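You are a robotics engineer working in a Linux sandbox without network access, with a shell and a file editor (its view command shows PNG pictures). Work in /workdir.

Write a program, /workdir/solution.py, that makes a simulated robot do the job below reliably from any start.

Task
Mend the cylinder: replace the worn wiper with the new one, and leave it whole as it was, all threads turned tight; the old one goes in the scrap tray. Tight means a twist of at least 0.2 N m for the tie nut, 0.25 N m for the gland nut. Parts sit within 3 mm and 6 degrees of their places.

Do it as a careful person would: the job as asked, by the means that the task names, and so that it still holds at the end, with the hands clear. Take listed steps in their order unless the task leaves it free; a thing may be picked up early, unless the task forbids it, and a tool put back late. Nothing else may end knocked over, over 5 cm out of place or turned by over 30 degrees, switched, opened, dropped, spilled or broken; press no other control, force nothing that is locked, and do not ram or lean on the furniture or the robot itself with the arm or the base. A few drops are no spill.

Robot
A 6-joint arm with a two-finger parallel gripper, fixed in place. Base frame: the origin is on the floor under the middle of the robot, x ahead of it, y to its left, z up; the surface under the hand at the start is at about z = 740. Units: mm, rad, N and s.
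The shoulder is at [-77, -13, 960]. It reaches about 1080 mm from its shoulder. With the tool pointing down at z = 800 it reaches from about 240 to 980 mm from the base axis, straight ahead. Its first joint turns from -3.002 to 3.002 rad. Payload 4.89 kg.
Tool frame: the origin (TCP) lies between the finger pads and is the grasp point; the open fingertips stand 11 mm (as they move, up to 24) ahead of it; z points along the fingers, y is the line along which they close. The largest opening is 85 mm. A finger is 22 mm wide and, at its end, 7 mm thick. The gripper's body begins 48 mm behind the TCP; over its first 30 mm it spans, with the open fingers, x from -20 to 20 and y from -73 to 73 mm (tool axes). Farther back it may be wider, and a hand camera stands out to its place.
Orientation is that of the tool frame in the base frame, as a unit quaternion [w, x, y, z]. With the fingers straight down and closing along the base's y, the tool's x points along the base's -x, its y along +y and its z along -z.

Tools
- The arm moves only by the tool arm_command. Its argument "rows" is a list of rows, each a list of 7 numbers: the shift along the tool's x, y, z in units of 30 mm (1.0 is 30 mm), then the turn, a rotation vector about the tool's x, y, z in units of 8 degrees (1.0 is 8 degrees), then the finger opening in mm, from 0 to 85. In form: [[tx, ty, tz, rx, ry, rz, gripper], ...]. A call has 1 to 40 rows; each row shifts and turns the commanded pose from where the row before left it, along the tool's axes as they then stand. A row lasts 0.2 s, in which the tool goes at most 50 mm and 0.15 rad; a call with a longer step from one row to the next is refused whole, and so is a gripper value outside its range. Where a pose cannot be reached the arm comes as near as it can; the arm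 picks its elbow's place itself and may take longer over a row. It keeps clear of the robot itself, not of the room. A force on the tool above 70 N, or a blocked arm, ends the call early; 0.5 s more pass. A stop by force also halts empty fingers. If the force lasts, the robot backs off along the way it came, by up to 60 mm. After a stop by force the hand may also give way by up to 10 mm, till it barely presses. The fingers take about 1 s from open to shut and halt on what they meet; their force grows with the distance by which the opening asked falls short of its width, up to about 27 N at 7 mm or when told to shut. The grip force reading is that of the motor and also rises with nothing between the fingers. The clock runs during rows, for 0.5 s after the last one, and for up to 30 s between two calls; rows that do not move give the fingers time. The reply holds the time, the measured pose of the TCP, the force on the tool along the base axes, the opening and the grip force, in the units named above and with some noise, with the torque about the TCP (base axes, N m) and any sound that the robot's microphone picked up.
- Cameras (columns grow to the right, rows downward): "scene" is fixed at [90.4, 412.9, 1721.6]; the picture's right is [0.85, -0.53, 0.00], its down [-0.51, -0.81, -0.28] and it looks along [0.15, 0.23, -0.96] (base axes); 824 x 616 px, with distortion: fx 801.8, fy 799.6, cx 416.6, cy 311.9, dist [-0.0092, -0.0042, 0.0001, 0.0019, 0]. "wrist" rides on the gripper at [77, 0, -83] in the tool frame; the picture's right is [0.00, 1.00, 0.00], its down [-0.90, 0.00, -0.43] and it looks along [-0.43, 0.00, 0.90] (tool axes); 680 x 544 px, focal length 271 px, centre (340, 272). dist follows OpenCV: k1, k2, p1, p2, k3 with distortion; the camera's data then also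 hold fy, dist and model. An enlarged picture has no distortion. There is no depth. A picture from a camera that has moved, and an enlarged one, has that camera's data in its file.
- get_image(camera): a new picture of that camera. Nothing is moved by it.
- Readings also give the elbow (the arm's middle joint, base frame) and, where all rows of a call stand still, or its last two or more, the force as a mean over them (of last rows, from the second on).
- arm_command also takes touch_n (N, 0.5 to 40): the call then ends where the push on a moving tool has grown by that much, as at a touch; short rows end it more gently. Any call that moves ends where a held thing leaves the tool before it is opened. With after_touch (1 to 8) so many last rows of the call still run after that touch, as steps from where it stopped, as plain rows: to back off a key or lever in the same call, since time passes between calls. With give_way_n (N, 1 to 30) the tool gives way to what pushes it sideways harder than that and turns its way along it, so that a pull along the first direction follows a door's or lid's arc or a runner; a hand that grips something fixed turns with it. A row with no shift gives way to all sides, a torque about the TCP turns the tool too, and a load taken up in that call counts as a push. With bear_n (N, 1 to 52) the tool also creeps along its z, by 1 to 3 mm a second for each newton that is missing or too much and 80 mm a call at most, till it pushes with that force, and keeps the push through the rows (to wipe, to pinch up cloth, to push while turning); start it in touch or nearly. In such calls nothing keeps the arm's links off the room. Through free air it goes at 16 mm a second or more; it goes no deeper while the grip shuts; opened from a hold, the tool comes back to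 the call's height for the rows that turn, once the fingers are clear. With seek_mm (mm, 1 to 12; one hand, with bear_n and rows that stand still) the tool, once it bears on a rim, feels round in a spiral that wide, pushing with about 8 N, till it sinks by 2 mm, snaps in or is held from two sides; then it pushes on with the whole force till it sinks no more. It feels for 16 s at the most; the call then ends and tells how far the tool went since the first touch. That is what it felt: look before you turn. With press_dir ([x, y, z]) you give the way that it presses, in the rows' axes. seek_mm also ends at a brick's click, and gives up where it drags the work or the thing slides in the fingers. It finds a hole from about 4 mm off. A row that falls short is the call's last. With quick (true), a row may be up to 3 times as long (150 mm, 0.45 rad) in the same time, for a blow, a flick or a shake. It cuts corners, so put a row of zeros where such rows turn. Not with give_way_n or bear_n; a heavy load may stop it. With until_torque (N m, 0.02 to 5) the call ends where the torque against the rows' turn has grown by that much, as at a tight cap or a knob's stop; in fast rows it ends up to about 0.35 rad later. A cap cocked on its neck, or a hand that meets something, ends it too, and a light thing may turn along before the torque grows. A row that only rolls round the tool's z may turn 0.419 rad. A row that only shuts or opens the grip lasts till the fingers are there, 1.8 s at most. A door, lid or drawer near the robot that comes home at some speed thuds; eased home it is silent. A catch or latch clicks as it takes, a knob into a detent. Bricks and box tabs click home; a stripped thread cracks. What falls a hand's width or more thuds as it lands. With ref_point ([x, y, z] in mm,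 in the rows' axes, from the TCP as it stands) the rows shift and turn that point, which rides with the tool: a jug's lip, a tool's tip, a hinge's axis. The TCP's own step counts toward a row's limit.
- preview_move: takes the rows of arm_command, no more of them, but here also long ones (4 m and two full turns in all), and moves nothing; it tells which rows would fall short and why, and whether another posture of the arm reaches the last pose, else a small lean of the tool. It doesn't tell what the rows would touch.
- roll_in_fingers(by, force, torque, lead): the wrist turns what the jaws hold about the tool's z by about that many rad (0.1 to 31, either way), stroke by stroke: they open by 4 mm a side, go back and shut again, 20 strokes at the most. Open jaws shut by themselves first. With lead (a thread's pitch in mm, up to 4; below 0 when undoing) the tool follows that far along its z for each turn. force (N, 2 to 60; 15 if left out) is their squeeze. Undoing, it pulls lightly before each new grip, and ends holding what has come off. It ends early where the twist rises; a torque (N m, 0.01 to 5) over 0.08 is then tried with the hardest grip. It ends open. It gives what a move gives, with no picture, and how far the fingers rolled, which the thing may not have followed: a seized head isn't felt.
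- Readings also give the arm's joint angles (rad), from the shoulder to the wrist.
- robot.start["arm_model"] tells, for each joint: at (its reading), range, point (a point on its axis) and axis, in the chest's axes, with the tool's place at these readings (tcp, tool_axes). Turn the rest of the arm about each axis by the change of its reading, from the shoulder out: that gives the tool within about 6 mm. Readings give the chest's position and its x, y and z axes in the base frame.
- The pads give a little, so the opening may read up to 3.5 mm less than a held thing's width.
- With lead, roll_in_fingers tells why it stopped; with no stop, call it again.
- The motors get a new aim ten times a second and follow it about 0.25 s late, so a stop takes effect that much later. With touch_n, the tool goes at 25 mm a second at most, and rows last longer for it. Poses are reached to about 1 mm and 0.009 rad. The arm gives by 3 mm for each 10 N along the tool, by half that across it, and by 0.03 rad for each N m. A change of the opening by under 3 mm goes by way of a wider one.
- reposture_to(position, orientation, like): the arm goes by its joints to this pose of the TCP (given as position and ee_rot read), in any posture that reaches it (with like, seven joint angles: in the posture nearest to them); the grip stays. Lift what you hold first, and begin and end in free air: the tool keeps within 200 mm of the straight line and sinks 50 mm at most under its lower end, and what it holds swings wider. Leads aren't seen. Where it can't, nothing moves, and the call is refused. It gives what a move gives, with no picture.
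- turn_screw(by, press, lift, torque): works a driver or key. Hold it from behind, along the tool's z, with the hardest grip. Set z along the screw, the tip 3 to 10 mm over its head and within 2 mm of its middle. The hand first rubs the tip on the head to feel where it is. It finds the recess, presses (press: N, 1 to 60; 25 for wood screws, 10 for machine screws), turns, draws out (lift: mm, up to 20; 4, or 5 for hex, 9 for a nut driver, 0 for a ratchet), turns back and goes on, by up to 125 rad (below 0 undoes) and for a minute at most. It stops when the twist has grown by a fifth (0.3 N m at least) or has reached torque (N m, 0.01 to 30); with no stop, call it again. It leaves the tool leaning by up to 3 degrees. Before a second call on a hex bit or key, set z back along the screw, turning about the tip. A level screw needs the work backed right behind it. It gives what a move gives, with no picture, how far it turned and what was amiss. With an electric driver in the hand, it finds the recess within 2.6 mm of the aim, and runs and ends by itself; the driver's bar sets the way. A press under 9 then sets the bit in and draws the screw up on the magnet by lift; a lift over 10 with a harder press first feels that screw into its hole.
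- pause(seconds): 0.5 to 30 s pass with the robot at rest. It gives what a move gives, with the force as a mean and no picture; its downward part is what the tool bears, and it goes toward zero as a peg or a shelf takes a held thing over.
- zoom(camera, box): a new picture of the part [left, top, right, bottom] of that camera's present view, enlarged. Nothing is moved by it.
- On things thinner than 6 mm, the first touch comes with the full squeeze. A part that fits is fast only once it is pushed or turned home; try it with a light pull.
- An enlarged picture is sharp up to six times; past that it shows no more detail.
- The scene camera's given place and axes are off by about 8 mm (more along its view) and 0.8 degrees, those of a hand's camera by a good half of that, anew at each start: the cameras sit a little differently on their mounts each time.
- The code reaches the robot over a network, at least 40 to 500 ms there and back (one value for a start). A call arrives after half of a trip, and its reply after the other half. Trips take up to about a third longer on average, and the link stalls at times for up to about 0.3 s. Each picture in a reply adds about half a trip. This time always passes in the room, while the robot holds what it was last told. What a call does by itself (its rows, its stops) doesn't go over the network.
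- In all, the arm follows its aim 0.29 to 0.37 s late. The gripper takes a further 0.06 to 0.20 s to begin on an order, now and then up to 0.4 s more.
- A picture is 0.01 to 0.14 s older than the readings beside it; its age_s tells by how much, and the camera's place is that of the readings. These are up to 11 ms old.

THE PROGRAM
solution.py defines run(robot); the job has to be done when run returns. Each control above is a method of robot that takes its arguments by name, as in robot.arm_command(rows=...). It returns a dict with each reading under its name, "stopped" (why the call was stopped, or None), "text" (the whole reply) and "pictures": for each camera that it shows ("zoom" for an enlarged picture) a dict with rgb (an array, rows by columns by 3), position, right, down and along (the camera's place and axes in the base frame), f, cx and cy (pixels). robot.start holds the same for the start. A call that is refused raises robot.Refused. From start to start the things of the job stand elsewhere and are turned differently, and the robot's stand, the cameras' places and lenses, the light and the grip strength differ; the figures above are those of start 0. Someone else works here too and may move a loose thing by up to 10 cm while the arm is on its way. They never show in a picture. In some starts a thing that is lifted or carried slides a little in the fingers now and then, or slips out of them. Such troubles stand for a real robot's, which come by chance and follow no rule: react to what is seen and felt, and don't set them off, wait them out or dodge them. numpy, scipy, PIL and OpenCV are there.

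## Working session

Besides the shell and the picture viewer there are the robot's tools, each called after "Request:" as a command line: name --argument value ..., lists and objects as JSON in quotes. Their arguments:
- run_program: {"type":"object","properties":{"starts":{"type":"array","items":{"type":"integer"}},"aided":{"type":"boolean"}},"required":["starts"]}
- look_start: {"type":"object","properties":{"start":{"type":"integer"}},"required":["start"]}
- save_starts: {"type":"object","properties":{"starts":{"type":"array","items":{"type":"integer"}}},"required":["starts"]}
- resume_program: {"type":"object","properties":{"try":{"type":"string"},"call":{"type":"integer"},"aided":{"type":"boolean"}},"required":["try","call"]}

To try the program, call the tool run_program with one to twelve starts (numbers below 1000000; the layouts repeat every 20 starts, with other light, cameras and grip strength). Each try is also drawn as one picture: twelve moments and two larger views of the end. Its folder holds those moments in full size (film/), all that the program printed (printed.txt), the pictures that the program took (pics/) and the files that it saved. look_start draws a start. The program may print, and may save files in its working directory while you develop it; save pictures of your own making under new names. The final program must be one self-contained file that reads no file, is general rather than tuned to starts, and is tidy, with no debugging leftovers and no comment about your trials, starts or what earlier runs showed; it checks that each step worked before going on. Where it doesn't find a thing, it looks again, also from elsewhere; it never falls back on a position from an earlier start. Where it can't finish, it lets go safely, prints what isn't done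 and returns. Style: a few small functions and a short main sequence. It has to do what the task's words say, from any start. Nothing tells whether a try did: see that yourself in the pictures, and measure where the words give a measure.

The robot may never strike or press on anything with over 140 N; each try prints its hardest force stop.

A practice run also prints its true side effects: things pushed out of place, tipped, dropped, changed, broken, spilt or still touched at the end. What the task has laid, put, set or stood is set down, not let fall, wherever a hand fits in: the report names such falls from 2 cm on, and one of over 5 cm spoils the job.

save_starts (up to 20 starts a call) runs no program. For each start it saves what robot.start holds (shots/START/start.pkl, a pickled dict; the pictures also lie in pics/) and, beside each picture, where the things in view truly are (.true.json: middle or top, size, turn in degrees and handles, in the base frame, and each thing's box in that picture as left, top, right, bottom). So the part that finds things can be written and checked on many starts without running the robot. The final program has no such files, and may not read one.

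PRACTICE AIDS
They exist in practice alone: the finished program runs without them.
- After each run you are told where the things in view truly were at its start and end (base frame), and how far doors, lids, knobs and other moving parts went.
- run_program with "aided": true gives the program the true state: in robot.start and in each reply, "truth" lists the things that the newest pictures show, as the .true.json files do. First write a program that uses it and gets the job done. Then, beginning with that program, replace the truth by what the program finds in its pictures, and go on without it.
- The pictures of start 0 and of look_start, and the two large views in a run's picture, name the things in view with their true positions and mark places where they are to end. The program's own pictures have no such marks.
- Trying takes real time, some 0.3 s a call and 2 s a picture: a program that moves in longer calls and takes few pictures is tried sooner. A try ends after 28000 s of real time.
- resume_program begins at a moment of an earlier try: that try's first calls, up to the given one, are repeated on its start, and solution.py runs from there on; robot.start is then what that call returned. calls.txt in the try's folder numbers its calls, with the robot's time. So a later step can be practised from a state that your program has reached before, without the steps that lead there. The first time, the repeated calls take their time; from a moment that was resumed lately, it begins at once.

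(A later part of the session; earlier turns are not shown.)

Request:
run_program --starts '[1,2,3,5,6,7,8,9,12,13,15,16]' --aided true

```text
start 1: the program ran to its end; ended at 665 s after 373 calls; force stops 0; side effects: none; picture: runs/016_start1/film.png
truly, at the start (base frame, mm): cylinder head middle [684.0, 405.0, 834.0], turned -45.0 degrees; wiper middle [810.0, 272.0, 745.0], turned 29.0 degrees; tie nut middle [617.0, 417.0, 844.0], turned -45.0 degrees; tie nut middle [672.0, 472.0, 844.0], turned -45.0 degrees; tie nut middle [672.0, 362.0, 844.0], turned -45.0 degrees; tie nut middle [727.0, 417.0, 844.0], turned -45.0 degrees; port cap middle [618.0, 471.0, 776.0], turned -45.0 degrees; port cap middle [725.0, 364.0, 847.0], turned -45.0 degrees; gland nut middle [672.0, 417.0, 859.0], turned -45.0 degrees; clamp pad middle [672.0, 417.0, 896.0], turned -45.0 degrees; scrap top [636.0, 217.0, 744.0], turned 25.0 degrees; scrap tray middle [636.0, 217.0, 754.0], turned 25.0 degrees
truly, at the end (base frame, mm): piston rod middle [672.0, 417.0, 835.0], turned -45.0 degrees; cylinder head middle [684.0, 405.0, 834.0], turned -45.0 degrees; tie nut middle [617.0, 417.0, 844.0], turned -62.0 degrees; tie nut middle [672.0, 472.0, 844.0], turned -58.0 degrees; tie nut middle [672.0, 362.0, 844.0], turned -69.0 degrees; tie nut middle [727.0, 417.0, 844.0], turned -69.0 degrees; port cap middle [618.0, 471.0, 776.0], turned -45.0 degrees; port cap middle [725.0, 364.0, 847.0], turned -45.0 degrees; gland nut middle [672.0, 417.0, 859.0], turned 7.0 degrees; clamp pad middle [672.0, 417.0, 896.0], turned -87.0 degrees; worn wiper middle [634.0, 220.0, 749.0], turned -46.0 degrees; scrap top [636.0, 217.0, 744.0], turned 25.0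 degrees; scrap tray middle [636.0, 217.0, 754.0], turned 25.0 degrees; leaflet middle [850.0, 548.0, 873.0], turned -52.0 degrees
clock 664.6 calls 373

start 2: the program ran to its end; ended at 668 s after 394 calls; force stops 0; side effects: none; picture: runs/016_start2/film.png
truly, at the start (base frame, mm): cylinder barrel middle [742.0, 347.0, 793.0], turned -45.0 degrees; piston rod middle [742.0, 347.0, 835.0], turned -45.0 degrees; cylinder head middle [754.0, 335.0, 834.0], turned -45.0 degrees; wiper middle [696.0, 149.0, 745.0], turned -157.0 degrees; tie nut middle [687.0, 347.0, 844.0], turned -45.0 degrees; tie nut middle [742.0, 402.0, 844.0], turned -45.0 degrees; tie nut middle [742.0, 291.0, 844.0], turned -45.0 degrees; tie nut middle [798.0, 347.0, 844.0], turned -45.0 degrees; port cap middle [689.0, 400.0, 776.0], turned -45.0 degrees; port cap middle [796.0, 293.0, 847.0], turned -45.0 degrees; gland nut middle [742.0, 347.0, 859.0], turned -45.0 degrees; clamp pad middle [742.0, 347.0, 896.0], turned -45.0 degrees; scrap top [892.0, 132.0, 744.0], turned 82.0 degrees
truly, at the end (base frame, mm): piston rod middle [742.0, 346.0, 835.0], turned -45.0 degrees; cylinder head middle [754.0, 335.0, 834.0], turned -45.0 degrees; tie nut middle [687.0, 347.0, 844.0], turned -62.0 degrees; tie nut middle [742.0, 402.0, 844.0], turned -55.0 degrees; tie nut middle [742.0, 291.0, 844.0], turned -72.0 degrees; tie nut middle [798.0, 347.0, 844.0], turned -69.0 degrees; port cap middle [689.0, 400.0, 776.0], turned -45.0 degrees; port cap middle [796.0, 293.0, 847.0], turned -45.0 degrees; gland nut middle [742.0, 347.0, 859.0], turned 1.0 degrees; clamp pad middle [742.0, 346.0, 896.0], turned -47.0 degrees; worn wiper middle [886.0, 136.0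, 749.0], turned -48.0 degrees; scrap top [892.0, 132.0, 744.0], turned 82.0 degrees; leaflet middle [870.0, 525.0, 873.0], turned -34.0 degrees; scrap tray middle [892.0, 132.0, 754.0], turned 82.0 degrees
clock 667.6 calls 394

start 3: the program ran to its end; ended at 635 s after 373 calls; force stops 0; side effects: none; picture: runs/016_start3/film.png
truly, at the start (base frame, mm): cylinder barrel middle [778.0, 311.0, 793.0], turned -45.0 degrees; piston rod middle [778.0, 311.0, 835.0], turned -45.0 degrees; cylinder head middle [790.0, 299.0, 834.0], turned -45.0 degrees; wiper middle [623.0, 447.0, 745.0], turned 61.0 degrees; tie nut middle [723.0, 311.0, 844.0], turned -45.0 degrees; tie nut middle [778.0, 366.0, 844.0], turned -45.0 degrees; tie nut middle [778.0, 256.0, 844.0], turned -45.0 degrees; tie nut middle [833.0, 311.0, 844.0], turned -45.0 degrees; port cap middle [724.0, 365.0, 776.0], turned -45.0 degrees; port cap middle [832.0, 257.0, 847.0], turned -45.0 degrees; gland nut middle [778.0, 311.0, 859.0], turned -45.0 degrees; clamp pad middle [778.0, 311.0, 896.0], turned -45.0 degrees; scrap top [936.0, 231.0, 744.0], turned 155.0 degrees
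truly, at the end (base frame, mm): cylinder head middle [790.0, 299.0, 834.0], turned -45.0 degrees; tie nut middle [723.0, 311.0, 844.0], turned -62.0 degrees; tie nut middle [778.0, 366.0, 844.0], turned -55.0 degrees; tie nut middle [778.0, 256.0, 844.0], turned -68.0 degrees; tie nut middle [833.0, 311.0, 844.0], turned -65.0 degrees; port cap middle [724.0, 365.0, 776.0], turned -45.0 degrees; port cap middle [832.0, 257.0, 847.0], turned -45.0 degrees; gland nut middle [778.0, 311.0, 859.0], turned 15.0 degrees; clamp pad middle [778.0, 311.0, 896.0], turned -43.0 degrees; worn wiper middle [928.0, 233.0, 749.0], turned 23.0 degrees; scrap top [935.0, 231.0, 744.0], turned 155.0 degrees; scrap tray middle [935.0, 231.0, 754.0], turned 155.0 degrees; leaflet middle [867.0, 564.0, 873.0], turned -43.0 degrees
clock 634.9 calls 373

start 5: the program ran to its end; ended at 748 s after 376 calls; force stops 0; side effects: none; picture: runs/016_start5/film.png
truly, at the start (base frame, mm): cylinder barrel middle [566.0, 382.0, 793.0], turned -45.0 degrees; cylinder head middle [578.0, 370.0, 834.0], turned -45.0 degrees; wiper middle [576.0, 208.0, 745.0], turned 60.0 degrees; tie nut middle [510.0, 382.0, 844.0], turned -45.0 degrees; tie nut middle [566.0, 437.0, 844.0], turned -45.0 degrees; tie nut middle [566.0, 327.0, 844.0], turned -45.0 degrees; tie nut middle [621.0, 382.0, 844.0], turned -45.0 degrees; port cap middle [512.0, 436.0, 776.0], turned -45.0 degrees; port cap middle [619.0, 328.0, 847.0], turned -45.0 degrees; gland nut middle [566.0, 382.0, 859.0], turned -45.0 degrees; clamp pad middle [566.0, 382.0, 896.0], turned -45.0 degrees; scrap top [694.0, 143.0, 744.0], turned -151.0 degrees; scrap tray middle [694.0, 143.0, 754.0], turned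 -151.0 degrees
truly, at the end (base frame, mm): piston rod middle [565.0, 382.0, 835.0], turned -45.0 degrees; cylinder head middle [578.0, 370.0, 834.0], turned -45.0 degrees; tie nut middle [510.0, 382.0, 844.0], turned -64.0 degrees; tie nut middle [566.0, 437.0, 844.0], turned -55.0 degrees; tie nut middle [566.0, 327.0, 844.0], turned -70.0 degrees; tie nut middle [621.0, 382.0, 844.0], turned -65.0 degrees; port cap middle [512.0, 436.0, 776.0], turned -45.0 degrees; port cap middle [619.0, 328.0, 847.0], turned -45.0 degrees; gland nut middle [566.0, 382.0, 859.0], turned 1.0 degrees; clamp pad middle [447.0, 221.0, 748.0], turned -43.0 degrees; worn wiper middle [691.0, 144.0, 749.0], turned -46.0 degrees; scrap top [694.0, 143.0, 744.0], turned -151.0 degrees; scrap tray middle [694.0, 143.0, 754.0], turned -151.0 degrees; leaflet middle [668.0, 601.0, 873.0], turned -36.0 degrees
<run_path>.Trouble: the fingers did not shut on the clamp pad ['pick_up', 'clasp']
clock 742.1 calls 376

start 6: the program ran to its end; ended at 754 s after 374 calls; force stops 0; side effects: none; picture: runs/016_start6/film.png
truly, at the start (base frame, mm): cylinder barrel middle [820.0, -130.0, 793.0], turned -90.0 degrees; piston rod middle [820.0, -130.0, 835.0], turned -90.0 degrees; cylinder head middle [820.0, -147.0, 834.0], turned -90.0 degrees; wiper middle [657.0, -179.0, 745.0], turned -134.0 degrees; tie nut middle [781.0, -91.0, 844.0], turned -90.0 degrees; tie nut middle [859.0, -91.0, 844.0], turned -90.0 degrees; tie nut middle [781.0, -169.0, 844.0], turned -90.0 degrees; tie nut middle [859.0, -169.0, 844.0], turned -90.0 degrees; port cap middle [820.0, -54.0, 776.0], turned -90.0 degrees; port cap middle [820.0, -206.0, 847.0], turned -90.0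 degrees; gland nut middle [820.0, -130.0, 859.0], turned -90.0 degrees; clamp pad middle [820.0, -130.0, 896.0], turned -90.0 degrees; scrap top [851.0, -310.0, 744.0], turned 37.0 degrees
truly, at the end (base frame, mm): piston rod middle [820.0, -130.0, 835.0], turned -90.0 degrees; cylinder head middle [820.0, -147.0, 834.0], turned -90.0 degrees; tie nut middle [781.0, -91.0, 844.0], turned -107.0 degrees; tie nut middle [859.0, -91.0, 844.0], turned -103.0 degrees; tie nut middle [781.0, -169.0, 844.0], turned -114.0 degrees; tie nut middle [859.0, -169.0, 844.0], turned -115.0 degrees; port cap middle [820.0, -54.0, 776.0], turned -90.0 degrees; port cap middle [820.0, -206.0, 847.0], turned -90.0 degrees; gland nut middle [820.0, -130.0, 859.0], turned -48.0 degrees; clamp pad middle [820.0, -130.0, 896.0], turned -109.0 degrees; worn wiper middle [847.0, -305.0, 749.0], turned -15.0 degrees; scrap top [850.0, -309.0, 744.0], turned 37.0 degrees; scrap tray middle [850.0, -309.0, 754.0], turned 37.0 degrees; leaflet middle [1065.0, -140.0, 873.0], turned -95.0 degrees
clock 753.9 calls 374

start 7: the program ran to its end; ended at 545 s after 352 calls; force stops 0; side effects: none; picture: runs/016_start7/film.png
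truly, at the start (base frame, mm): cylinder barrel middle [636.0, 382.0, 793.0], turned -45.0 degrees; piston rod middle [636.0, 382.0, 835.0], turned -45.0 degrees; cylinder head middle [648.0, 370.0, 834.0], turned -45.0 degrees; wiper middle [488.0, 363.0, 745.0], turned 67.0 degrees; tie nut middle [581.0, 382.0, 844.0], turned -45.0 degrees; tie nut middle [636.0, 437.0, 844.0], turned -45.0 degrees; tie nut middle [636.0, 327.0, 844.0], turned -45.0 degrees; tie nut middle [692.0, 382.0, 844.0], turned -45.0 degrees; port cap middle [583.0, 436.0, 776.0], turned -45.0 degrees; port cap middle [690.0, 328.0, 847.0], turned -45.0 degrees; gland nut middle [636.0, 382.0, 859.0], turned -45.0 degrees; clamp pad middle [636.0, 382.0, 896.0], turned -45.0 degrees; scrap top [577.0, 239.0, 744.0], turned -22.0 degrees; scrap tray middle [577.0, 239.0, 754.0], turned -22.0 degrees
truly, at the end (base frame, mm): cylinder head middle [648.0, 370.0, 834.0], turned -45.0 degrees; tie nut middle [581.0, 382.0, 844.0], turned -62.0 degrees; tie nut middle [636.0, 437.0, 844.0], turned -58.0 degrees; tie nut middle [636.0, 327.0, 844.0], turned -65.0 degrees; tie nut middle [692.0, 382.0, 844.0], turned -69.0 degrees; port cap middle [583.0, 436.0, 776.0], turned -45.0 degrees; port cap middle [690.0, 328.0, 847.0], turned -45.0 degrees; gland nut middle [636.0, 382.0, 859.0], turned -4.0 degrees; clamp pad middle [636.0, 382.0, 896.0], turned 11.0 degrees; worn wiper middle [575.0, 241.0, 749.0], turned -42.0 degrees; scrap top [577.0, 239.0, 744.0], turned -22.0 degrees; scrap tray middle [577.0, 239.0, 754.0], turned -22.0 degrees; leaflet middle [861.0, 489.0, 873.0], turned -39.0 degrees
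clock 544.8 calls 352

start 8: the program ran to its end; ended at 731 s after 384 calls; force stops 0; side effects: none; picture: runs/016_start8/film.png
truly, at the start (base frame, mm): cylinder barrel middle [707.0, 311.0, 793.0], turned -45.0 degrees; piston rod middle [707.0, 311.0, 835.0], turned -45.0 degrees; cylinder head middle [719.0, 299.0, 834.0], turned -45.0 degrees; wiper middle [640.0, 191.0, 745.0], turned 176.0 degrees; tie nut middle [652.0, 311.0, 844.0], turned -45.0 degrees; tie nut middle [707.0, 366.0, 844.0], turned -45.0 degrees; tie nut middle [707.0, 256.0, 844.0], turned -45.0 degrees; tie nut middle [762.0, 311.0, 844.0], turned -45.0 degrees; port cap middle [653.0, 365.0, 776.0], turned -45.0 degrees; port cap middle [761.0, 258.0, 847.0], turned -45.0 degrees; gland nut middle [707.0, 311.0, 859.0], turned -45.0 degrees; clamp pad middle [707.0, 311.0, 896.0], turned -45.0 degrees; scrap top [869.0, 268.0, 744.0], turned 76.0 degrees
truly, at the end (base frame, mm): cylinder barrel middle [707.0, 311.0, 793.0], turned -45.0 degrees; piston rod middle [707.0, 311.0, 835.0], turned -45.0 degrees; cylinder head middle [719.0, 299.0, 834.0], turned -45.0 degrees; tie nut middle [652.0, 311.0, 844.0], turned -62.0 degrees; tie nut middle [707.0, 366.0, 844.0], turned -59.0 degrees; tie nut middle [707.0, 256.0, 844.0], turned -66.0 degrees; tie nut middle [762.0, 311.0, 844.0], turned -66.0 degrees; port cap middle [653.0, 365.0, 776.0], turned -45.0 degrees; port cap middle [761.0, 258.0, 847.0], turned -45.0 degrees; gland nut middle [707.0, 311.0, 859.0], turned 11.0 degrees; clamp pad middle [687.0, 135.0, 748.0], turned 89.0 degrees; worn wiper middle [862.0, 266.0, 749.0], turned -24.0 degrees; scrap top [869.0, 268.0, 744.0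], turned 76.0 degrees; scrap tray middle [869.0, 268.0, 754.0], turned 76.0 degrees; leaflet middle [872.0, 519.0, 873.0], turned -45.0 degrees
<run_path>.Trouble: the clamp pad left the fingers ['pick_up', 'rise', '_g', 'go', 'send']
clock 725.7 calls 384

start 9: the program ran to its end; ended at 71 s after 46 calls; force stops 0; side effects: none; picture: runs/016_start9/film.png
truly, at the start (base frame, mm): cylinder barrel middle [720.0, -180.0, 793.0], turned -90.0 degrees; piston rod middle [720.0, -180.0, 835.0], turned -90.0 degrees; cylinder head middle [720.0, -197.0, 834.0], turned -90.0 degrees; wiper middle [709.0, -413.0, 745.0], turned -73.0 degrees; tie nut middle [681.0, -141.0, 844.0], turned -90.0 degrees; tie nut middle [759.0, -141.0, 844.0], turned -90.0 degrees; tie nut middle [681.0, -219.0, 844.0], turned -90.0 degrees; tie nut middle [759.0, -219.0, 844.0], turned -90.0 degrees; port cap middle [720.0, -104.0, 776.0], turned -90.0 degrees; port cap middle [720.0, -256.0, 847.0], turned -90.0 degrees; gland nut middle [720.0, -180.0, 859.0], turned -90.0 degrees; clamp pad middle [720.0, -180.0, 896.0], turned -90.0 degrees; scrap top [789.0, -334.0, 744.0], turned 177.0 degrees
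truly, at the end (base frame, mm): cylinder barrel middle [720.0, -180.0, 793.0], turned -90.0 degrees; piston rod middle [720.0, -180.0, 835.0], turned -90.0 degrees; cylinder head middle [720.0, -197.0, 834.0], turned -90.0 degrees; wiper middle [709.0, -413.0, 745.0], turned -73.0 degrees; tie nut middle [681.0, -141.0, 844.0], turned -90.0 degrees; tie nut middle [759.0, -141.0, 844.0], turned -90.0 degrees; tie nut middle [681.0, -219.0, 844.0], turned -90.0 degrees; tie nut middle [759.0, -219.0, 844.0], turned -90.0 degrees; port cap middle [720.0, -104.0, 776.0], turned -90.0 degrees; port cap middle [720.0, -256.0, 847.0], turned -90.0 degrees; gland nut middle [720.0, -180.0, 859.0], turned -90.0 degrees; clamp pad middle [586.0, -171.0, 748.0], turned -93.0 degrees; scrap top [789.0, -334.0, 744.0], turned 177.0 degrees; scrap tray middle [789.0, -334.0, 754.0], turned 177.0 degrees; leaflet middle [981.0, -148.0, 873.0], turned -90.0 degrees
<run_path>.Trouble: the clamp pad left the fingers ['park', 'set_down', '_g', 'go', 'send']
clock 67.3 calls 46

start 12: the program ran to its end; ended at 711 s after 392 calls; force stops 0; side effects: none; picture: runs/016_start12/film.png
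truly, at the start (base frame, mm): piston rod middle [230.0, 670.0, 835.0], turned 0.0 degrees; cylinder head middle [247.0, 670.0, 834.0], turned 0.0 degrees; wiper middle [309.0, 525.0, 745.0], turned 159.0 degrees; tie nut middle [191.0, 631.0, 844.0], turned 0.0 degrees; tie nut middle [191.0, 709.0, 844.0], turned 0.0 degrees; tie nut middle [269.0, 631.0, 844.0], turned 0.0 degrees; tie nut middle [269.0, 709.0, 844.0], turned 0.0 degrees; port cap middle [154.0, 670.0, 776.0], turned 0.0 degrees; port cap middle [306.0, 670.0, 847.0], turned 0.0 degrees; gland nut middle [230.0, 670.0, 859.0], turned 0.0 degrees; clamp pad middle [230.0, 670.0, 896.0], turned 0.0 degrees; scrap top [391.0, 715.0, 744.0], turned -83.0 degrees
truly, at the end (base frame, mm): cylinder head middle [247.0, 670.0, 834.0], turned 0.0 degrees; tie nut middle [191.0, 631.0, 844.0], turned -14.0 degrees; tie nut middle [191.0, 709.0, 844.0], turned -13.0 degrees; tie nut middle [269.0, 631.0, 844.0], turned -21.0 degrees; tie nut middle [269.0, 709.0, 844.0], turned -25.0 degrees; port cap middle [154.0, 670.0, 776.0], turned 0.0 degrees; port cap middle [306.0, 670.0, 847.0], turned 0.0 degrees; gland nut middle [230.0, 670.0, 859.0], turned 54.0 degrees; clamp pad middle [231.0, 670.0, 896.0], turned -10.0 degrees; worn wiper middle [388.0, 712.0, 749.0], turned 80.0 degrees; scrap top [391.0, 715.0, 744.0], turned -83.0 degrees; scrap tray middle [391.0, 715.0, 754.0], turned -83.0 degrees; leaflet middle [299.0, 920.0, 873.0], turned -2.0 degrees
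clock 710.7 calls 392

start 13: the program ran to its end; ended at 729 s after 397 calls; force stops 0; side effects: none; picture: runs/016_start13/film.png
truly, at the start (base frame, mm): cylinder barrel middle [601.0, 417.0, 793.0], turned -45.0 degrees; piston rod middle [601.0, 417.0, 835.0], turned -45.0 degrees; cylinder head middle [613.0, 405.0, 834.0], turned -45.0 degrees; wiper middle [502.0, 525.0, 745.0], turned 91.0 degrees; tie nut middle [546.0, 417.0, 844.0], turned -45.0 degrees; tie nut middle [601.0, 472.0, 844.0], turned -45.0 degrees; tie nut middle [601.0, 362.0, 844.0], turned -45.0 degrees; tie nut middle [656.0, 417.0, 844.0], turned -45.0 degrees; port cap middle [547.0, 471.0, 776.0], turned -45.0 degrees; port cap middle [655.0, 364.0, 847.0], turned -45.0 degrees; gland nut middle [601.0, 417.0, 859.0], turned -45.0 degrees; clamp pad middle [601.0, 417.0, 896.0], turned -45.0 degrees; scrap top [764.0, 297.0, 744.0], turned -45.0 degrees
truly, at the end (base frame, mm): cylinder barrel middle [601.0, 417.0, 793.0], turned -45.0 degrees; piston rod middle [601.0, 418.0, 835.0], turned -45.0 degrees; cylinder head middle [613.0, 405.0, 834.0], turned -45.0 degrees; tie nut middle [546.0, 417.0, 844.0], turned -63.0 degrees; tie nut middle [601.0, 472.0, 844.0], turned -66.0 degrees; tie nut middle [601.0, 362.0, 844.0], turned -66.0 degrees; tie nut middle [656.0, 417.0, 844.0], turned -67.0 degrees; port cap middle [547.0, 471.0, 776.0], turned -45.0 degrees; port cap middle [655.0, 364.0, 847.0], turned -45.0 degrees; gland nut middle [601.0, 417.0, 859.0], turned -4.0 degrees; clamp pad middle [472.0, 373.0, 754.0], turned 30.0 degrees; worn wiper middle [759.0, 297.0, 749.0], turned -43.0 degrees; scrap top [764.0, 297.0, 744.0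], turned -45.0 degrees; scrap tray middle [764.0, 297.0, 754.0], turned -45.0 degrees; leaflet middle [794.0, 528.0, 873.0], turned -50.0 degrees
<run_path>.Trouble: the clamp pad left the fingers ['pick_up', 'rise', '_g', 'go', 'send']
clock 723.4 calls 397

start 15: the program ran to its end; ended at 622 s after 371 calls; force stops 0; side effects: none; picture: runs/016_start15/film.png
truly, at the start (base frame, mm): cylinder barrel middle [778.0, 382.0, 793.0], turned -45.0 degrees; piston rod middle [778.0, 382.0, 835.0], turned -45.0 degrees; cylinder head middle [790.0, 370.0, 834.0], turned -45.0 degrees; wiper middle [629.0, 433.0, 745.0], turned 17.0 degrees; tie nut middle [723.0, 382.0, 844.0], turned -45.0 degrees; tie nut middle [778.0, 437.0, 844.0], turned -45.0 degrees; tie nut middle [778.0, 327.0, 844.0], turned -45.0 degrees; tie nut middle [833.0, 382.0, 844.0], turned -45.0 degrees; port cap middle [724.0, 436.0, 776.0], turned -45.0 degrees; port cap middle [832.0, 328.0, 847.0], turned -45.0 degrees; gland nut middle [778.0, 382.0, 859.0], turned -45.0 degrees; clamp pad middle [778.0, 382.0, 896.0], turned -45.0 degrees; scrap top [940.0, 262.0, 744.0], turned -45.0 degrees
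truly, at the end (base frame, mm): cylinder barrel middle [778.0, 382.0, 793.0], turned -45.0 degrees; piston rod middle [777.0, 382.0, 835.0], turned -45.0 degrees; cylinder head middle [790.0, 370.0, 834.0], turned -45.0 degrees; tie nut middle [723.0, 382.0, 844.0], turned -62.0 degrees; tie nut middle [778.0, 437.0, 844.0], turned -58.0 degrees; tie nut middle [778.0, 327.0, 844.0], turned -65.0 degrees; tie nut middle [833.0, 382.0, 844.0], turned -69.0 degrees; port cap middle [724.0, 436.0, 776.0], turned -45.0 degrees; port cap middle [832.0, 328.0, 847.0], turned -45.0 degrees; gland nut middle [778.0, 382.0, 859.0], turned 8.0 degrees; clamp pad middle [777.0, 382.0, 896.0], turned -42.0 degrees; worn wiper middle [936.0, 261.0, 749.0], turned -46.0 degrees; scrap top [940.0, 262.0, 744.0], turned -45.0 degrees; leaflet middle [888.0, 585.0, 873.0], turned -55.0 degrees; scrap tray middle [940.0, 262.0, 754.0], turned -45.0 degrees
clock 621.5 calls 371

start 16: the program ran to its end; ended at 391 s after 249 calls; force stops 0; side effects: none; picture: runs/016_start16/film.png
truly, at the start (base frame, mm): cylinder barrel middle [720.0, -230.0, 793.0], turned -90.0 degrees; piston rod middle [720.0, -230.0, 835.0], turned -90.0 degrees; cylinder head middle [720.0, -247.0, 834.0], turned -90.0 degrees; wiper middle [798.0, -332.0, 745.0], turned -58.0 degrees; tie nut middle [681.0, -191.0, 844.0], turned -90.0 degrees; tie nut middle [759.0, -191.0, 844.0], turned -90.0 degrees; tie nut middle [681.0, -269.0, 844.0], turned -90.0 degrees; tie nut middle [759.0, -269.0, 844.0], turned -90.0 degrees; port cap middle [720.0, -154.0, 776.0], turned -90.0 degrees; port cap middle [720.0, -306.0, 847.0], turned -90.0 degrees; gland nut middle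 [720.0, -230.0, 859.0], turned -90.0 degrees; clamp pad middle [720.0, -230.0, 896.0], turned -90.0 degrees; scrap top [650.0, -489.0, 744.0], turned 95.0 degrees
truly, at the end (base frame, mm): cylinder barrel middle [720.0, -230.0, 793.0], turned -90.0 degrees; piston rod middle [719.0, -230.0, 835.0], turned -90.0 degrees; cylinder head middle [720.0, -247.0, 834.0], turned -90.0 degrees; gland bush middle [720.0, -231.0, 847.0], turned -89.0 degrees; wiper middle [798.0, -332.0, 745.0], turned -58.0 degrees; tie nut middle [681.0, -191.0, 844.0], turned -109.0 degrees; tie nut middle [759.0, -191.0, 844.0], turned -103.0 degrees; tie nut middle [681.0, -269.0, 844.0], turned -113.0 degrees; port cap middle [720.0, -154.0, 776.0], turned -90.0 degrees; port cap middle [720.0, -306.0, 847.0], turned -90.0 degrees; gland nut middle [587.0, -156.0, 756.0], turned -11.0 degrees; clamp pad middle [589.0, -230.0, 748.0], turned -87.0 degrees; scrap tray middle [650.0, -489.0, 754.0], turned 95.0 degrees; leaflet middle [942.0, -150.0, 873.0], turned -89.0 degrees
<run_path>.Trouble: the fingers met something on the way to the new wiper ['pick_up', 'reach_for']
clock 387.7 calls 249
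```

```bash
cd /workdir; cat > dev/tl.sh <<'E'
#!/bin/bash
# tl.sh run n : tail of the log
grep -v "T tie" runs/$1/log.txt | tail -$2 | sed 's/_run_code>//; s/stopped in row/STOP/; s/the force on the tool changed.*/touch/' | cut -c1-170
E
chmod +x dev/tl.sh; for s in 5 8 9 13 16; do echo "== $s"; dev/tl.sh 016_start$s 17; done
```

```text
== 5
  # tray [256.89 -78.4   28.  ] [ 91.48 111.26]
361 721 pick_up>fingers p[  0.5 -18.8 319.5] t-0.01 z[-4  0] F[-0.1 -0.   0.9] M[0.0, -0.01, 0.04] w44.5/0  
362 724 pick_up>_g>go p[  -0.7 -131.8  214.6] t0.01 z[ 1 -3] F[-0.6 -0.  -0.2] M[-0.01, -0.02, -0.03] w44.5/0  
363 726 pick_up>_g>go p[  -2.7 -131.9   76.6] t0.01 z[ 0 -4] F[-0.3 -0.4 -1.5] M[-0.02, 0.0, 0.01] w44.5/0  
  # miss [-2.5 -0.8  0.4]
364 728 pick_up>look p[  -2.7 -131.9   76.8] t0.01 z[-1 -2] F[-0.2 -0.6  0.6] M[0.01, 0.01, -0.05] w44.5/0  
  # close [  -0.45 -131.     15.2 ] 0.95323354 0.01
366 730 pick_up>reach_for>fingers p[  -2.7 -131.9   76.8] t0.01 z[-1 -2] F[0.6 0.2 0.8] M[0.02, 0.02, 0.0] w44.5/0  
367 731 settle>_g>go p[   1.6 -130.6   56.6] t0.02 z[5 2] F[ 0.  -0.7  0.2] M[0.02, 0.01, 0.0] w44.5/0  
368 733 settle>_g>go p[  -0.1 -130.5   56.7] t0.01 z[-3 -1] F[ 0.2  0.2 -0.5] M[0.03, 0.01, -0.01] w44.5/0  
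369 734 settle>_g>go p[  -0.6 -131.5   55.6] t0.01 z[-3 -1] F[0.2 0.5 0.5] M[-0.02, 0.0, -0.01] w44.5/0  
370 737 reach_for>_g>go p[   1.5 -130.5   25.3] t0.01 z[3 3] F[ 0.6  0.8 -0.4] M[-0.02, 0.0, -0.03] w44.5/0  
371 739 settle>_g>go p[   0.2 -132.    26.6] t0.02 z[-2  1] F[-1.5 -0.2  0.3] M[-0.01, 0.01, 0.0] w44.5/0  
372 740 settle>_g>go p[  -0.7 -131.2   26.4] t0.02 z[-1 -2] F[0.7 0.3 0.5] M[0.02, 0.01, -0.02] w44.5/0  
373 742 pick_up>clasp>fingers p[  -0.6 -131.2   26.4] t0.02 z[-1 -2] F[-1.1  0.1 -0.5] M[-0.01, -0.03, 0.01] w0.0/23  
374 746 _run_module_as_main>_run_code p[  -0.7 -131.2   26.4] t0.02 z[-1 -2] F[-0.6  0.4  0.8] M[-0.01, 0.03, 0.01] w0.0/23  
  T clamp pad [  30.  -197.7    7.7] yaw -43.0 tilt 0 z [ 0. 17.] 
== 8
368 703 pick_up>fingers p[  2.6 -19.5 320.7] t-0.00 z[0 0] F[-0.4  0.1 -0.6] M[0.02, 0.03, 0.03] w43.4/0  
369 705 pick_up>_g>go p[ -35.6 -131.5  214.5] t-0.01 z[-1 -2] F[-0.8 -0.9  0. ] M[0.02, 0.01, 0.01] w43.4/0  
370 708 pick_up>_g>go p[ -39.3 -134.1   75.9] t-0.02 z[-5  4] F[ 0.4  0.1 -0.5] M[-0.01, 0.02, 0.01] w43.4/0  
  # miss [-2.8 -1.3 -0.3]
371 709 pick_up>look p[ -39.2 -134.2   76. ] t-0.02 z[-5  4] F[-0.   1.   0.4] M[-0.01, -0.01, 0.01] w43.4/0  
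  # close [ -35.85 -132.2    15.2 ] 0.9538579 -0.01
373 711 pick_up>reach_for>fingers p[ -39.2 -134.2   76. ] t-0.02 z[-5  4] F[ 0.  -0.3  0.4] M[-0.01, 0.01, 0.01] w43.4/0  
374 712 settle>_g>go p[ -35.5 -133.2   57.2] t-0.01 z[ 2 -1] F[-0.1 -0.3  0.4] M[0.01, 0.0, -0.01] w43.4/0  
375 714 settle>_g>go p[ -35.7 -131.6   56.1] t-0.01 z[ 2 -1] F[0.9 0.9 0. ] M[-0.03, 0.0, -0.03] w43.4/0  
376 716 settle>_g>go p[ -36.3 -132.6   56. ] t-0.01 z[ 2 -1] F[-0.4  0.6 -0.2] M[-0.02, 0.02, -0.01] w43.4/0  
377 718 reach_for>_g>go p[ -34.7 -130.9   26.7] t-0.02 z[-5  4] F[-0.1 -0.2  0.3] M[-0.03, -0.01, 0.0] w43.4/0  
378 720 settle>_g>go p[ -36.3 -132.3   25.9] t-0.01 z[ 2 -1] F[ 0.4 -0.2 -0.4] M[0.03, 0.0, 0.01] w43.4/0  
379 721 settle>_g>go p[ -36.3 -132.3   26. ] t-0.01 z[ 2 -1] F[0.1 2.1 0. ] M[-0.01, -0.01, 0.02] w43.4/0  
380 723 pick_up>clasp>fingers p[ -35.6 -132.5   26.8] t-0.01 z[ 2 -1] F[0.1 0.4 0.3] M[-0.02, 0.0, 0.0] w30.2/38  
381 726 rise>_g>go p[ -35.6 -132.2  181.9] t-0.01 z[-5 -7] F[ 0.1 -0.1 -0.6] M[0.02, -0.05, -0.01] w0.1/27 STOP 12: the held thing left the tool; the commanded pose is no
382 730 _run_module_as_main>_run_code p[ -35.6 -132.4  181.9] t-0.01 z[-4 -5] F[-0.7 -0.  -0.7] M[0.01, -0.01, 0.01] w0.1/27  
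  T clamp pad [ 111.1 -138.2    8.8] yaw 89.0 tilt 0 z [ 0. 17.] 
== 9
30 49 settle>_g>go p[  0.5   0.1 203.8] t0.01 z[ 0 -4] F[-0.2  0.1 -0.2] M[0.01, 0.03, -0.05] w44.5/0  
31 50 settle>_g>go p[  0.   -0.4 204.1] t0.01 z[6 6] F[-0.3  0.4 -0.1] M[-0.01, 0.01, 0.0] w44.5/0  
32 53 reach_for>_g>go p[  0.4  -0.3 173.8] t-0.00 z[ 0 -2] F[-0.1  0.4  0.6] M[-0.03, -0.01, 0.05] w44.5/0  
33 54 settle>_g>go p[ -0.5   0.4 173.8] t-0.00 z[ 0 -4] F[ 0.4 -0.2  0.7] M[0.02, -0.01, -0.03] w44.5/0  
34 55 settle>_g>go p[  0.5  -0.2 174.8] t0.01 z[ 0 -4] F[-0.7  1.3  0.3] M[0.02, -0.04, 0.01] w44.5/0  
35 56 settle>_g>go p[ -0.7   0.5 174.9] t-0.00 z[-2  8] F[0.7 0.  0.1] M[-0.01, 0.03, 0.01] w44.5/0  
36 57 settle>_g>go p[  0.3  -0.4 173.1] t0.00 z[ 0 -4] F[-0.2 -0.2 -0.7] M[-0.03, 0.01, 0.04] w44.5/0  
37 59 pull_off>clasp>fingers p[  0.3  -0.4 173.2] t0.01 z[ 0 -2] F[-0.3  0.5  0.7] M[0.01, -0.01, -0.01] w29.9/34  
38 61 pull_off>_g>go p[ -0.4   0.2 197.8] t0.01 z[ 0 -2] F[0.4 0.4 0.4] M[0.0, 0.02, 0.0] w29.9/34  ['heard: pop']
39 63 rise>_g>go p[  1.    0.4 214.4] t0.01 z[ 0 -2] F[-0.2 -0.5  0.2] M[-0.03, -0.05, 0.02] w29.9/34  
40 65 park>_g>go p[  0.2 -90.7 231.8] t-0.01 z[-2  4] F[ 0.  -0.2  0.1] M[0.01, 0.03, -0.01] w29.9/34  
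41 66 park>look p[  0.2 -90.6 231.7] t-0.01 z[-2  4] F[ 0.4  0.5 -0.2] M[0.0, 0.03, -0.01] w29.9/33  
  T clamp pad [ -0.3 -89.8 215.3] yaw -89.0 tilt 0 z [206. 223.] tool [-0.7  0.5 16.4]
  # free [   0. -132.    0.] 75.0
43 67 set_down>_g>go p[  -1.2 -132.7  213.8] t-0.02 z[6 2] F[-0.5 -0.1  0.5] M[0.01, -0.01, 0.0] w17.2/1  ['heard: thud']
44 71 _run_module_as_main>_run_code p[  -1.3 -132.6  213.7] t-0.02 z[6 2] F[ 1.   0.8 -1.3] M[0.0, -0.01, 0.06] w0.0/28  
  T clamp pad [  -9.3 -133.8    8.3] yaw -93.0 tilt 0 z [ 0. 17.] 
== 13
  # miss [0.6 2.9 0.1]
382 705 pick_up>_g>go p[  -4.3 -133.1   76.5] t-0.02 z[-8  1] F[-0.3  0.1  1.1] M[-0.01, -0.01, 0.01] w44.4/0  
  # miss [-2.3 -1.4  0.3]
383 706 pick_up>look p[  -4.4 -133.2   76.6] t-0.02 z[-8  1] F[-0.7 -0.4  0.3] M[0.0, -0.02, 0.01] w44.4/0  
  # close [  -1.05 -132.05   15.2 ] 0.95393044 -0.02
385 708 pick_up>reach_for>fingers p[  -4.4 -133.2   76.6] t-0.02 z[-8  1] F[-0.1 -0.4 -1.1] M[0.02, -0.02, -0.02] w44.4/0  
386 710 settle>_g>go p[  -1.2 -133.3   55.3] t-0.02 z[ 6 -2] F[0.2 0.5 0.2] M[0.0, 0.0, 0.02] w44.4/0  
387 711 settle>_g>go p[  -0.3 -131.4   56.2] t-0.02 z[0 6] F[0.1 0.  0.6] M[-0.01, 0.03, 0.05] w44.4/0  
388 712 settle>_g>go p[  -0.6 -132.8   56.2] t-0.02 z[-2 -6] F[ 0.5  0.2 -0.3] M[0.03, 0.0, -0.04] w44.4/0  
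389 714 settle>_g>go p[  -1.1 -131.9   56.1] t-0.02 z[0 6] F[ 0.5 -0.2  0.4] M[0.03, -0.01, 0.02] w44.4/0  
390 716 reach_for>_g>go p[  -2.3 -130.2   26.6] t-0.02 z[ 4 -1] F[-1.   0.8 -0.1] M[0.03, 0.02, 0.01] w44.4/0  
391 718 settle>_g>go p[  -0.5 -131.3   26.1] t-0.02 z[-3 -7] F[0.3 0.  0. ] M[0.0, 0.0, -0.02] w44.4/0  
392 719 settle>_g>go p[  -1.3 -132.    26.1] t-0.02 z[-2  5] F[-1.1 -0.1  0.3] M[0.0, -0.04, 0.02] w44.4/0  
393 721 pick_up>clasp>fingers p[  -1.3 -132.    26.1] t-0.02 z[-2  5] F[0.3 0.1 0.5] M[0.01, 0.0, -0.02] w29.8/42  
394 723 rise>_g>go p[   2.3 -133.3  138.2] t-0.02 z[0 6] F[ 0.  -1.1  0.3] M[0.07, -0.03, 0.04] w0.1/33 STOP 9: the held thing left the tool; the commanded pose is now th
395 727 _run_module_as_main>_run_code p[   2.4 -133.   137.5] t-0.02 z[-2  5] F[-0.1 -0.2 -0.4] M[0.01, 0.0, 0.0] w0.1/34  
  T clamp pad [ -59.2 -122.8   15. ] yaw 30.0 tilt 86 z [-6. 34.] 
== 16
233 366 rise>_g>go p[-39.  -39.1 215.4] t0.81 z[-2  1] F[-0.1  0.3 -0.2] M[0.0, -0.02, 0.02] w35.7/0  
234 369 outlooks>_g>go p[  1.4 -20.3 319.4] t0.01 z[ 4 -6] F[0.1 0.2 0. ] M[0.04, 0.0, 0.0] w35.7/0  
235 370 pick_up>outlooks>look p[  1.3 -20.2 319.4] t0.01 z[ 4 -6] F[ 0.1 -0.3 -0.5] M[0.02, 0.0, 0.02] w35.7/0  
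  T worn wiper [254.6 -71.3   8.9] yaw -103.0 tilt 0 z [ 4. 15.] 
  # spot new wiper [103.35  79.45  11.  ] 0.8598681
  # tray [253.49 -70.88  28.  ] [ 84.71 120.42]
237 372 pick_up>fingers p[  1.3 -20.2 319.4] t0.01 z[ 4 -6] F[-0.  -0.4 -0.1] M[0.0, 0.0, 0.01] w42.8/0  
238 377 pick_up>_g>go p[101.4  79.9 216.4] t-1.81 z[-2 -3] F[-0.6 -0.2  0.3] M[-0.02, 0.04, 0.02] w42.8/0  
239 380 pick_up>_g>go p[104.1  80.   74.9] t-1.81 z[1 4] F[ 0.2 -0.1  0.3] M[0.04, 0.01, 0.03] w42.8/0  
240 381 pick_up>look p[104.1  80.   75.2] t-1.81 z[1 4] F[0.2 1.  0.1] M[0.0, -0.02, -0.03] w42.8/0  
  # close [102.3  78.1  11. ] 0.9608447 -1.81
242 382 pick_up>reach_for>fingers p[104.1  80.   75.1] t-1.81 z[1 4] F[ 0.2 -0.3  0.3] M[-0.01, -0.02, 0.0] w42.8/0  
243 383 settle>_g>go p[102.4  77.4  56.4] t-1.81 z[1 4] F[-1.   0.2  0.1] M[-0.01, 0.01, 0.0] w42.8/0  
244 384 settle>_g>go p[102.   78.9  55.7] t-1.80 z[-4 -5] F[ 0.4 -0.1  0.2] M[-0.01, 0.04, 0.01] w42.8/0  
245 385 settle>_g>go p[102.9  78.3  55.6] t-1.81 z[1 4] F[-0.3  0.5  0.2] M[-0.02, -0.03, 0.0] w42.8/0  
246 388 reach_for>_g>go p[102.1  78.9  31.7] t-1.81 z[ 1 -6] F[0.1 0.1 0.9] M[0.02, 0.03, 0.01] w42.8/0 STOP 8: touch
247 391 _run_module_as_main>_run_code p[102.2  78.9  31.8] t-1.81 z[ 2 -4] F[-0.3  0.5  0.8] M[0.0, 0.0, -0.02] w42.8/0  
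```

```bash
cd /workdir; for s in 1 2 3 5 6 7 8 9 12 13 15 16; do echo "== $s $(grep -m1 'clasp' runs/016_start$s/log.txt | grep -o 'w[0-9.]*/[0-9]*')"; grep -B1 "# in hand" runs/016_start$s/log.txt | grep -v "^--" | sed 's/.*yaw [-0-9.]* tilt/tilt/; s/z \[[^]]*\]//; s/# in hand//' | paste - - | cut -c1-130; grep -h "# miss" runs/016_start$s/log.txt | sed 's/# miss//' | tr -d '\n'; echo; done
```

```text
== 1 w30.3/31
tilt 0  tool [-0.2  0.  18.1]	   clamp pad [-1.75 -0.08 12.55] 0.79518455
tilt 0  tool [-0.2 -0.4 14.9]	   gland nut [-1.99  0.12  0.95] 0.9978392
tilt 0  tool [ 0.4  0.1 20.1]	   worn wiper [ 0.14 -0.15 14.55] 0.82681614
tilt 1  tool [ 0.3 -0.3 20.6]	   new wiper [-1.01  0.23 16.65] 0.8557051
tilt 1  tool [ 0.6 -0.5 20.9]	   gland nut [-1.12 -0.08  5.95] 0.9951417
tilt 0  tool [ 0.   0.5 17.3]	   clamp pad [-1.34  0.03 11.55] 0.70259684
   [ 2.4  0.9 -0.8]   [ 0.1  0.1 -4. ]   [0. 0. 4.]   [-0.1 -0.1 -4. ]   [0.1 0.1 4. ]   [ 0.  0. -4.]   [0. 0. 4.]   [ 0.   0.  -3.9]   [0.2 0.1 4. ]   [ 0.1 -0.1 -4. ]   [0. 0. 4.]   [ 1.6 -2.4  1.4]   [-2.2  1.7 -1.7]   [0.4 0.2 4.6]   [ 0.7 -0.4 -4.8]
== 2 w30.1/36
tilt 0  tool [ 0.1  0.2 17.1]	   clamp pad [-0.54 -0.1  11.45] 0.8201197
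tilt 1  tool [-0.4  0.2 15.2]	   gland nut [-1.62  0.13  0.2 ] 0.99488324
tilt 1  tool [ 0.   0.  20.9]	   worn wiper [ 0.44 -0.04 14.95] 0.7001174
tilt 1  tool [-0.4  0.1 19.8]	   new wiper [-1.26 -0.02 16.65] 0.81167746
tilt 0  tool [ 0.6 -0.6 21.7]	   gland nut [-0.68  0.08  6.6 ] 0.99298316
tilt 1  tool [ 0.1 -0.3 17.4]	   clamp pad [-1.56  0.05 12.45] 0.8280287
   [ 0.1  0.1 -4. ]   [0. 0. 4.]   [ 0.  0. -4.]   [0. 0. 4.]   [-0.1 -0.1 -4. ]   [-0.1 -0.   4. ]   [-0.1 -0.1 -4. ]   [0. 0. 4.]   [ 0.  0. -4.]   [-0.1 -0.1  4. ]   [0.6 2.  1.4]   [-0.1 -2.8  0. ]   [-0.1 -1.3  2.5]   [-0.8  2.4  0.1]   [-0.7  0.2  3.2]   [-0.3 -0.1 -5. ]   [-0.3  0.8  3.4]   [ 0.6 -2.5 -3.8]
== 3 w29.8/28
tilt 0  tool [ 0.1 -0.4 17.8]	   clamp pad [-0.27 -0.03 11.45] 0.7868705
tilt 0  tool [-0.2 -0.  16.7]	   gland nut [-1.37 -0.    1.65] 0.9968808
tilt 0  tool [ 0.5 -0.1 21.4]	   worn wiper [ 2.24  0.11 10.6 ] 0.48739877
tilt 0  tool [-0.1 -0.2 19.9]	   new wiper [-1.52 -0.12 16.2 ] 0.84252864
tilt 0  tool [ 0.3 -0.3 21.2]	   gland nut [-1.18 -0.03  6.05] 0.9942752
tilt 0  tool [-0.3  0.2 18.2]	   clamp pad [-1.09 -0.01 11.55] 0.71775275
   [1.3 2.3 0.8]   [ 0.1 -0.1 -4. ]   [0. 0. 4.]   [ 0.  0. -4.]   [0. 0. 4.]   [ 0.  0. -4.]   [0. 0. 4.]   [ 0.  0. -4.]   [0.1 0.1 4. ]   [ 0.  0. -4.]   [0. 0. 4.]   [-9.  -3.7  4.6]   [ -2.1  -0.9 -10.5]   [-0.3 -0.   3.6]   [-0.7 -0.1 -3.2]   [ 0.  -2.6  3.1]   [ 1.8  2.2 -0.8]
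== 5 w30.0/28
tilt 0  tool [-0.2 -0.1 18. ]	   clamp pad [-0.12 -0.03 10.25] 0.8460086
tilt 0  tool [-0.2  0.1 16.5]	   gland nut [-1.94  0.14  0.95] 0.99282277
tilt 1  tool [ 1.8 -0.3 20.4]	   worn wiper [ 2.7  -0.17 10.65] 0.45433894
tilt 1  tool [ 0.9  0.3 22.4]	   new wiper [-1.13 -0.63 18.54] 0.8472797
tilt 1  tool [ 0.7 -0.4 21.1]	   gland nut [-1.79  0.04  6.5 ] 0.99539363
   [-1.8 -2.2 -0.3]   [ 0.8  2.9 -0.7]   [2.  1.6 0.7]   [ 0.1  0.1 -4. ]   [0. 0. 4.]   [ 0.1  0.1 -4. ]   [0. 0. 4.]   [ 0.  0. -4.]   [0. 0. 4.]   [ 0.1  0.  -4. ]   [0. 0. 4.]   [ 0.1  0.  -3.9]   [0.1 0.1 4. ]   [-2.3  0.5 -1.4]   [1.7 2.1 2.1]   [ 0.2 -2.  -2.9]   [-0.3 -0.4  2.5]   [-2.   1.5  0.2]   [ 0.6  2.1 -1.5]   [ 0.7 -0.1  2.5]   [ 1.4 -0.1 -4. ]   [ 2.1 -2.4 -1.1]   [0.  3.5 0.1]   [-2.5 -0.8  0.4]
== 6 w30.1/32
tilt 0  tool [ 0.2 -0.2 17.9]	   clamp pad [-1.22  0.08 12.2 ] 0.83481985
tilt 0  tool [ 0.2  0.4 15.6]	   gland nut [-1.2   0.09  0.95] 0.9965109
tilt 1  tool [ 0.5 -0.4 20.1]	   worn wiper [ 0.06  0.14 13.9 ] 0.561021
tilt 0  tool [-0.1  0.1 20.5]	   new wiper [-0.43  0.1  15.55] 0.87446094
tilt 0  tool [ 0.5 -0.3 20.7]	   gland nut [-0.75 -0.1   6.1 ] 0.9940975
tilt 1  tool [ 0.1  0.2 17.5]	   clamp pad [-1.98 -0.04 13.25] 0.86931056
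   [ 0.1  0.  -3.9]   [0. 0. 4.]   [ 0.  0. -4.]   [0. 0. 4.]   [ 0.  0. -4.]   [0.1 0.1 4. ]   [ 0.1  0.1 -4. ]   [0. 0. 4.]   [ 0.  0. -4.]   [0. 0. 4.]   [0.7 0.3 4.3]   [-0.4 -0.4 -5.3]   [0.  1.1 2.6]
== 7 w29.9/27
tilt 1  tool [-0.6 -0.  17. ]	   clamp pad [ 9.63  0.16 -7.3 ] 0.41657266
tilt 0  tool [-0.1 -0.1 15.1]	   gland nut [-1.04  0.12  1.1 ] 0.99685454
tilt 0  tool [-0.5 -0.2 20.3]	   worn wiper [ 5.83 -0.09 14.45] 0.50197715
tilt 0  tool [ 0.5 -0.6 20.2]	   new wiper [-0.32 -0.11 16.3 ] 0.8568979
tilt 0  tool [-0.2 -0.1 20. ]	   gland nut [-1.14 -0.07  5.9 ] 0.9900443
tilt 0  tool [-0.4  0.4 18.7]	   clamp pad [-1.53  0.04 13.7 ] 0.82700795
   [ 0.  0. -4.]   [0. 0. 4.]   [ 0.  0. -4.]   [0.1 0.  4. ]   [-0.   0.1 -3.9]   [0. 0. 4.]   [ 0.  0. -4.]   [-0.   0.1  4. ]   [ 0.  0. -4.]   [-0.   0.1  4.1]   [-0.1  0.4  3.5]   [ 0.  -0.6 -3.6]
== 8 w29.9/38
tilt 1  tool [ 0.3 -0.4 16.7]	   clamp pad [-0.61 -0.14 10.8 ] 0.76403856
tilt 0  tool [ 0.2  0.1 15.3]	   gland nut [-1.57  0.19  1.1 ] 0.99624276
tilt 0  tool [-0.1  0.3 18.6]	   worn wiper [10.52 -0.05 10.45] 0.49574074
tilt 1  tool [ 0.9 -0.  20. ]	   new wiper [-0.52  0.14 15.55] 0.786792
tilt 1  tool [ 0.4  0.1 19.8]	   gland nut [-1.51  0.03  6.45] 0.99278617
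   [ 0.1 -0.2  3.1]   [ 0.3  1.6 -2. ]   [-0.6 -2.5 -0.6]   [-0.1 -0.  -3.9]   [0. 0. 4.]   [ 0.  0. -4.]   [0.1 0.1 4. ]   [-0.1  0.1 -4. ]   [ 0.1 -0.1  4. ]   [ 0.  0. -4.]   [0. 0. 4.]   [ 0.1  0.1 -4. ]   [-0.1 -0.1  4. ]   [ 2.   0.5 -1.5]   [ 1.8  1.4 -1.1]   [ 1.3  1.6 -2. ]   [ 0.  -3.4  2.8]   [-1.3  2.4 -1.5]   [ 0.7 -0.9  2.4]   [2.7 0.5 0.9]   [-2.8 -1.3 -0.3]
== 9 w29.9/34
   [ 0.9 -2.3 -0.9]
== 12 w30.1/34
tilt 0  tool [ 0.6  0.3 17.2]	   clamp pad [-0.54 -0.02 11.45] 0.8136432
tilt 0  tool [ 0.5 -0.4 15.5]	   gland nut [-1.4   0.09  1.  ] 0.99184674
tilt 0  tool [ 0.3  0.1 20.2]	   worn wiper [4.2  0.03 5.45] 0.5084962
tilt 0  tool [ 0.8 -0.3 19.3]	   new wiper [-2.01  0.2  17.2 ] 0.8987058
tilt 0  tool [-0.2  0.3 20.4]	   gland nut [-1.94 -0.    6.6 ] 0.9777707
tilt 0  tool [-0.1 -0.1 18.1]	   clamp pad [-1.03  0.1  12.95] 0.8239048
   [-0.1 -0.  -4. ]   [0.2 0.  3.9]   [ 0.  0. -4.]   [0. 0. 4.]   [-0.1 -0.  -4. ]   [0. 0. 4.]   [ 0.  0. -4.]   [-0.1 -0.   4. ]   [ 0.  0. -4.]   [0.1 0.  4. ]   [-0.6 -1.5  2.3]   [0.7 0.9 2.6]   [-0.4 -1.3 -3.3]   [-0.7  1.7 -2. ]   [-1.5  2.4 -0.4]   [0.6 0.5 3.6]   [-0.3  0.1 -3.8]
== 13 w30.0/42
tilt 1  tool [-0.7  0.1 17.9]	   clamp pad [-1.07 -0.05 12.2 ] 0.7678228
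tilt 1  tool [ 0.3 -0.1 13.5]	   gland nut [-0.8  -0.16 -0.1 ] 0.9957435
tilt 0  tool [ 0.3  0.2 20.5]	   worn wiper [ 3.23 -0.16 12.35] 0.63627034
tilt 0  tool [ 0.4  0.5 19. ]	   new wiper [-1.38 -0.15 16.8 ] 0.9024078
tilt 0  tool [ 0.1 -0.2 20. ]	   gland nut [-1.07  0.16  6.  ] 0.9831329
   [-2.1 -1.  -3.3]   [-1.5  1.2 -2. ]   [-0.1 -0.1 -3.9]   [-0.1 -0.1  4. ]   [ 0.1 -0.1 -4. ]   [-0.1  0.1  4. ]   [ 0.1  0.1 -4. ]   [-0.1 -0.1  4. ]   [ 0.  0. -4.]   [0. 0. 4.]   [ 0.   0.  -3.9]   [ 0.1 -0.1  3.9]   [-3.2  1.2 -0.2]   [ 1.2 -2.4  0.6]   [-0.1 -2.7  2.2]   [-1.1  2.1 -1.4]   [-1.6 -0.2  2.2]   [-0.8  0.1  3.2]   [0.6 2.9 0.1]   [-2.3 -1.4  0.3]
== 15 w30.0/32
tilt 0  tool [ 0.3  0.6 18.5]	   clamp pad [-0.   -0.14 11.75] 0.80363655
tilt 1  tool [ 0.4 -0.  15.4]	   gland nut [-1.12  0.03  1.  ] 0.9895912
tilt 1  tool [-0.3 -0.1 20.3]	   worn wiper [ 4.24 -0.05  6.99] 0.36035672
tilt 0  tool [ 0.1  0.3 19.6]	   new wiper [-1.35 -0.07 16.9 ] 0.90014505
tilt 0  tool [-0.4  0.  20.7]	   gland nut [-0.53 -0.06  5.7 ] 0.9815757
tilt 0  tool [-0.5  0.3 17.3]	   clamp pad [-1.1   0.1  11.75] 0.8016847
   [-4.2 -2.5 -1.1]   [ 0.  0. -4.]   [0. 0. 4.]   [ 0.  0. -4.]   [-0.1 -0.   4. ]   [ 0.  0. -4.]   [-0.1  0.1  4. ]   [-0.   0.1 -4. ]   [-0.1 -0.1  4. ]   [ 0.   0.  -3.9]   [0.  0.  3.9]   [-41.8 -10.3  19.8]   [ -1.4  -2.1 -71.6]   [-0.2  0.3  2.9]   [ 0.1 -1.1 -3.8]   [-0.5  0.7  3.7]   [ 0.6 -1.1 -4.4]
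== 16 w30.1/24
tilt 0  tool [ 0.4 -0.1 18.4]	   clamp pad [-1.25 -0.1  13.3 ] 0.7991087
tilt 0  tool [-0.5  0.2 16. ]	   gland nut [-0.85  0.19  0.65] 0.99365777
tilt 0  tool [ 0.6 -0.4 21.1]	   worn wiper [-0.84 -0.2  17.15] 0.78055435
   [ 0.1 -0.  -4. ]   [-0.1  0.   4. ]   [ 0.  0. -4.]   [ 0.1 -0.   4. ]   [ 0.  0. -4.]   [0. 0. 4.]   [ 0.  0. -4.]   [-0.1 -0.1  4. ]   [ 0.1  0.1 -3.9]   [-0.  -0.1  3.9]
```

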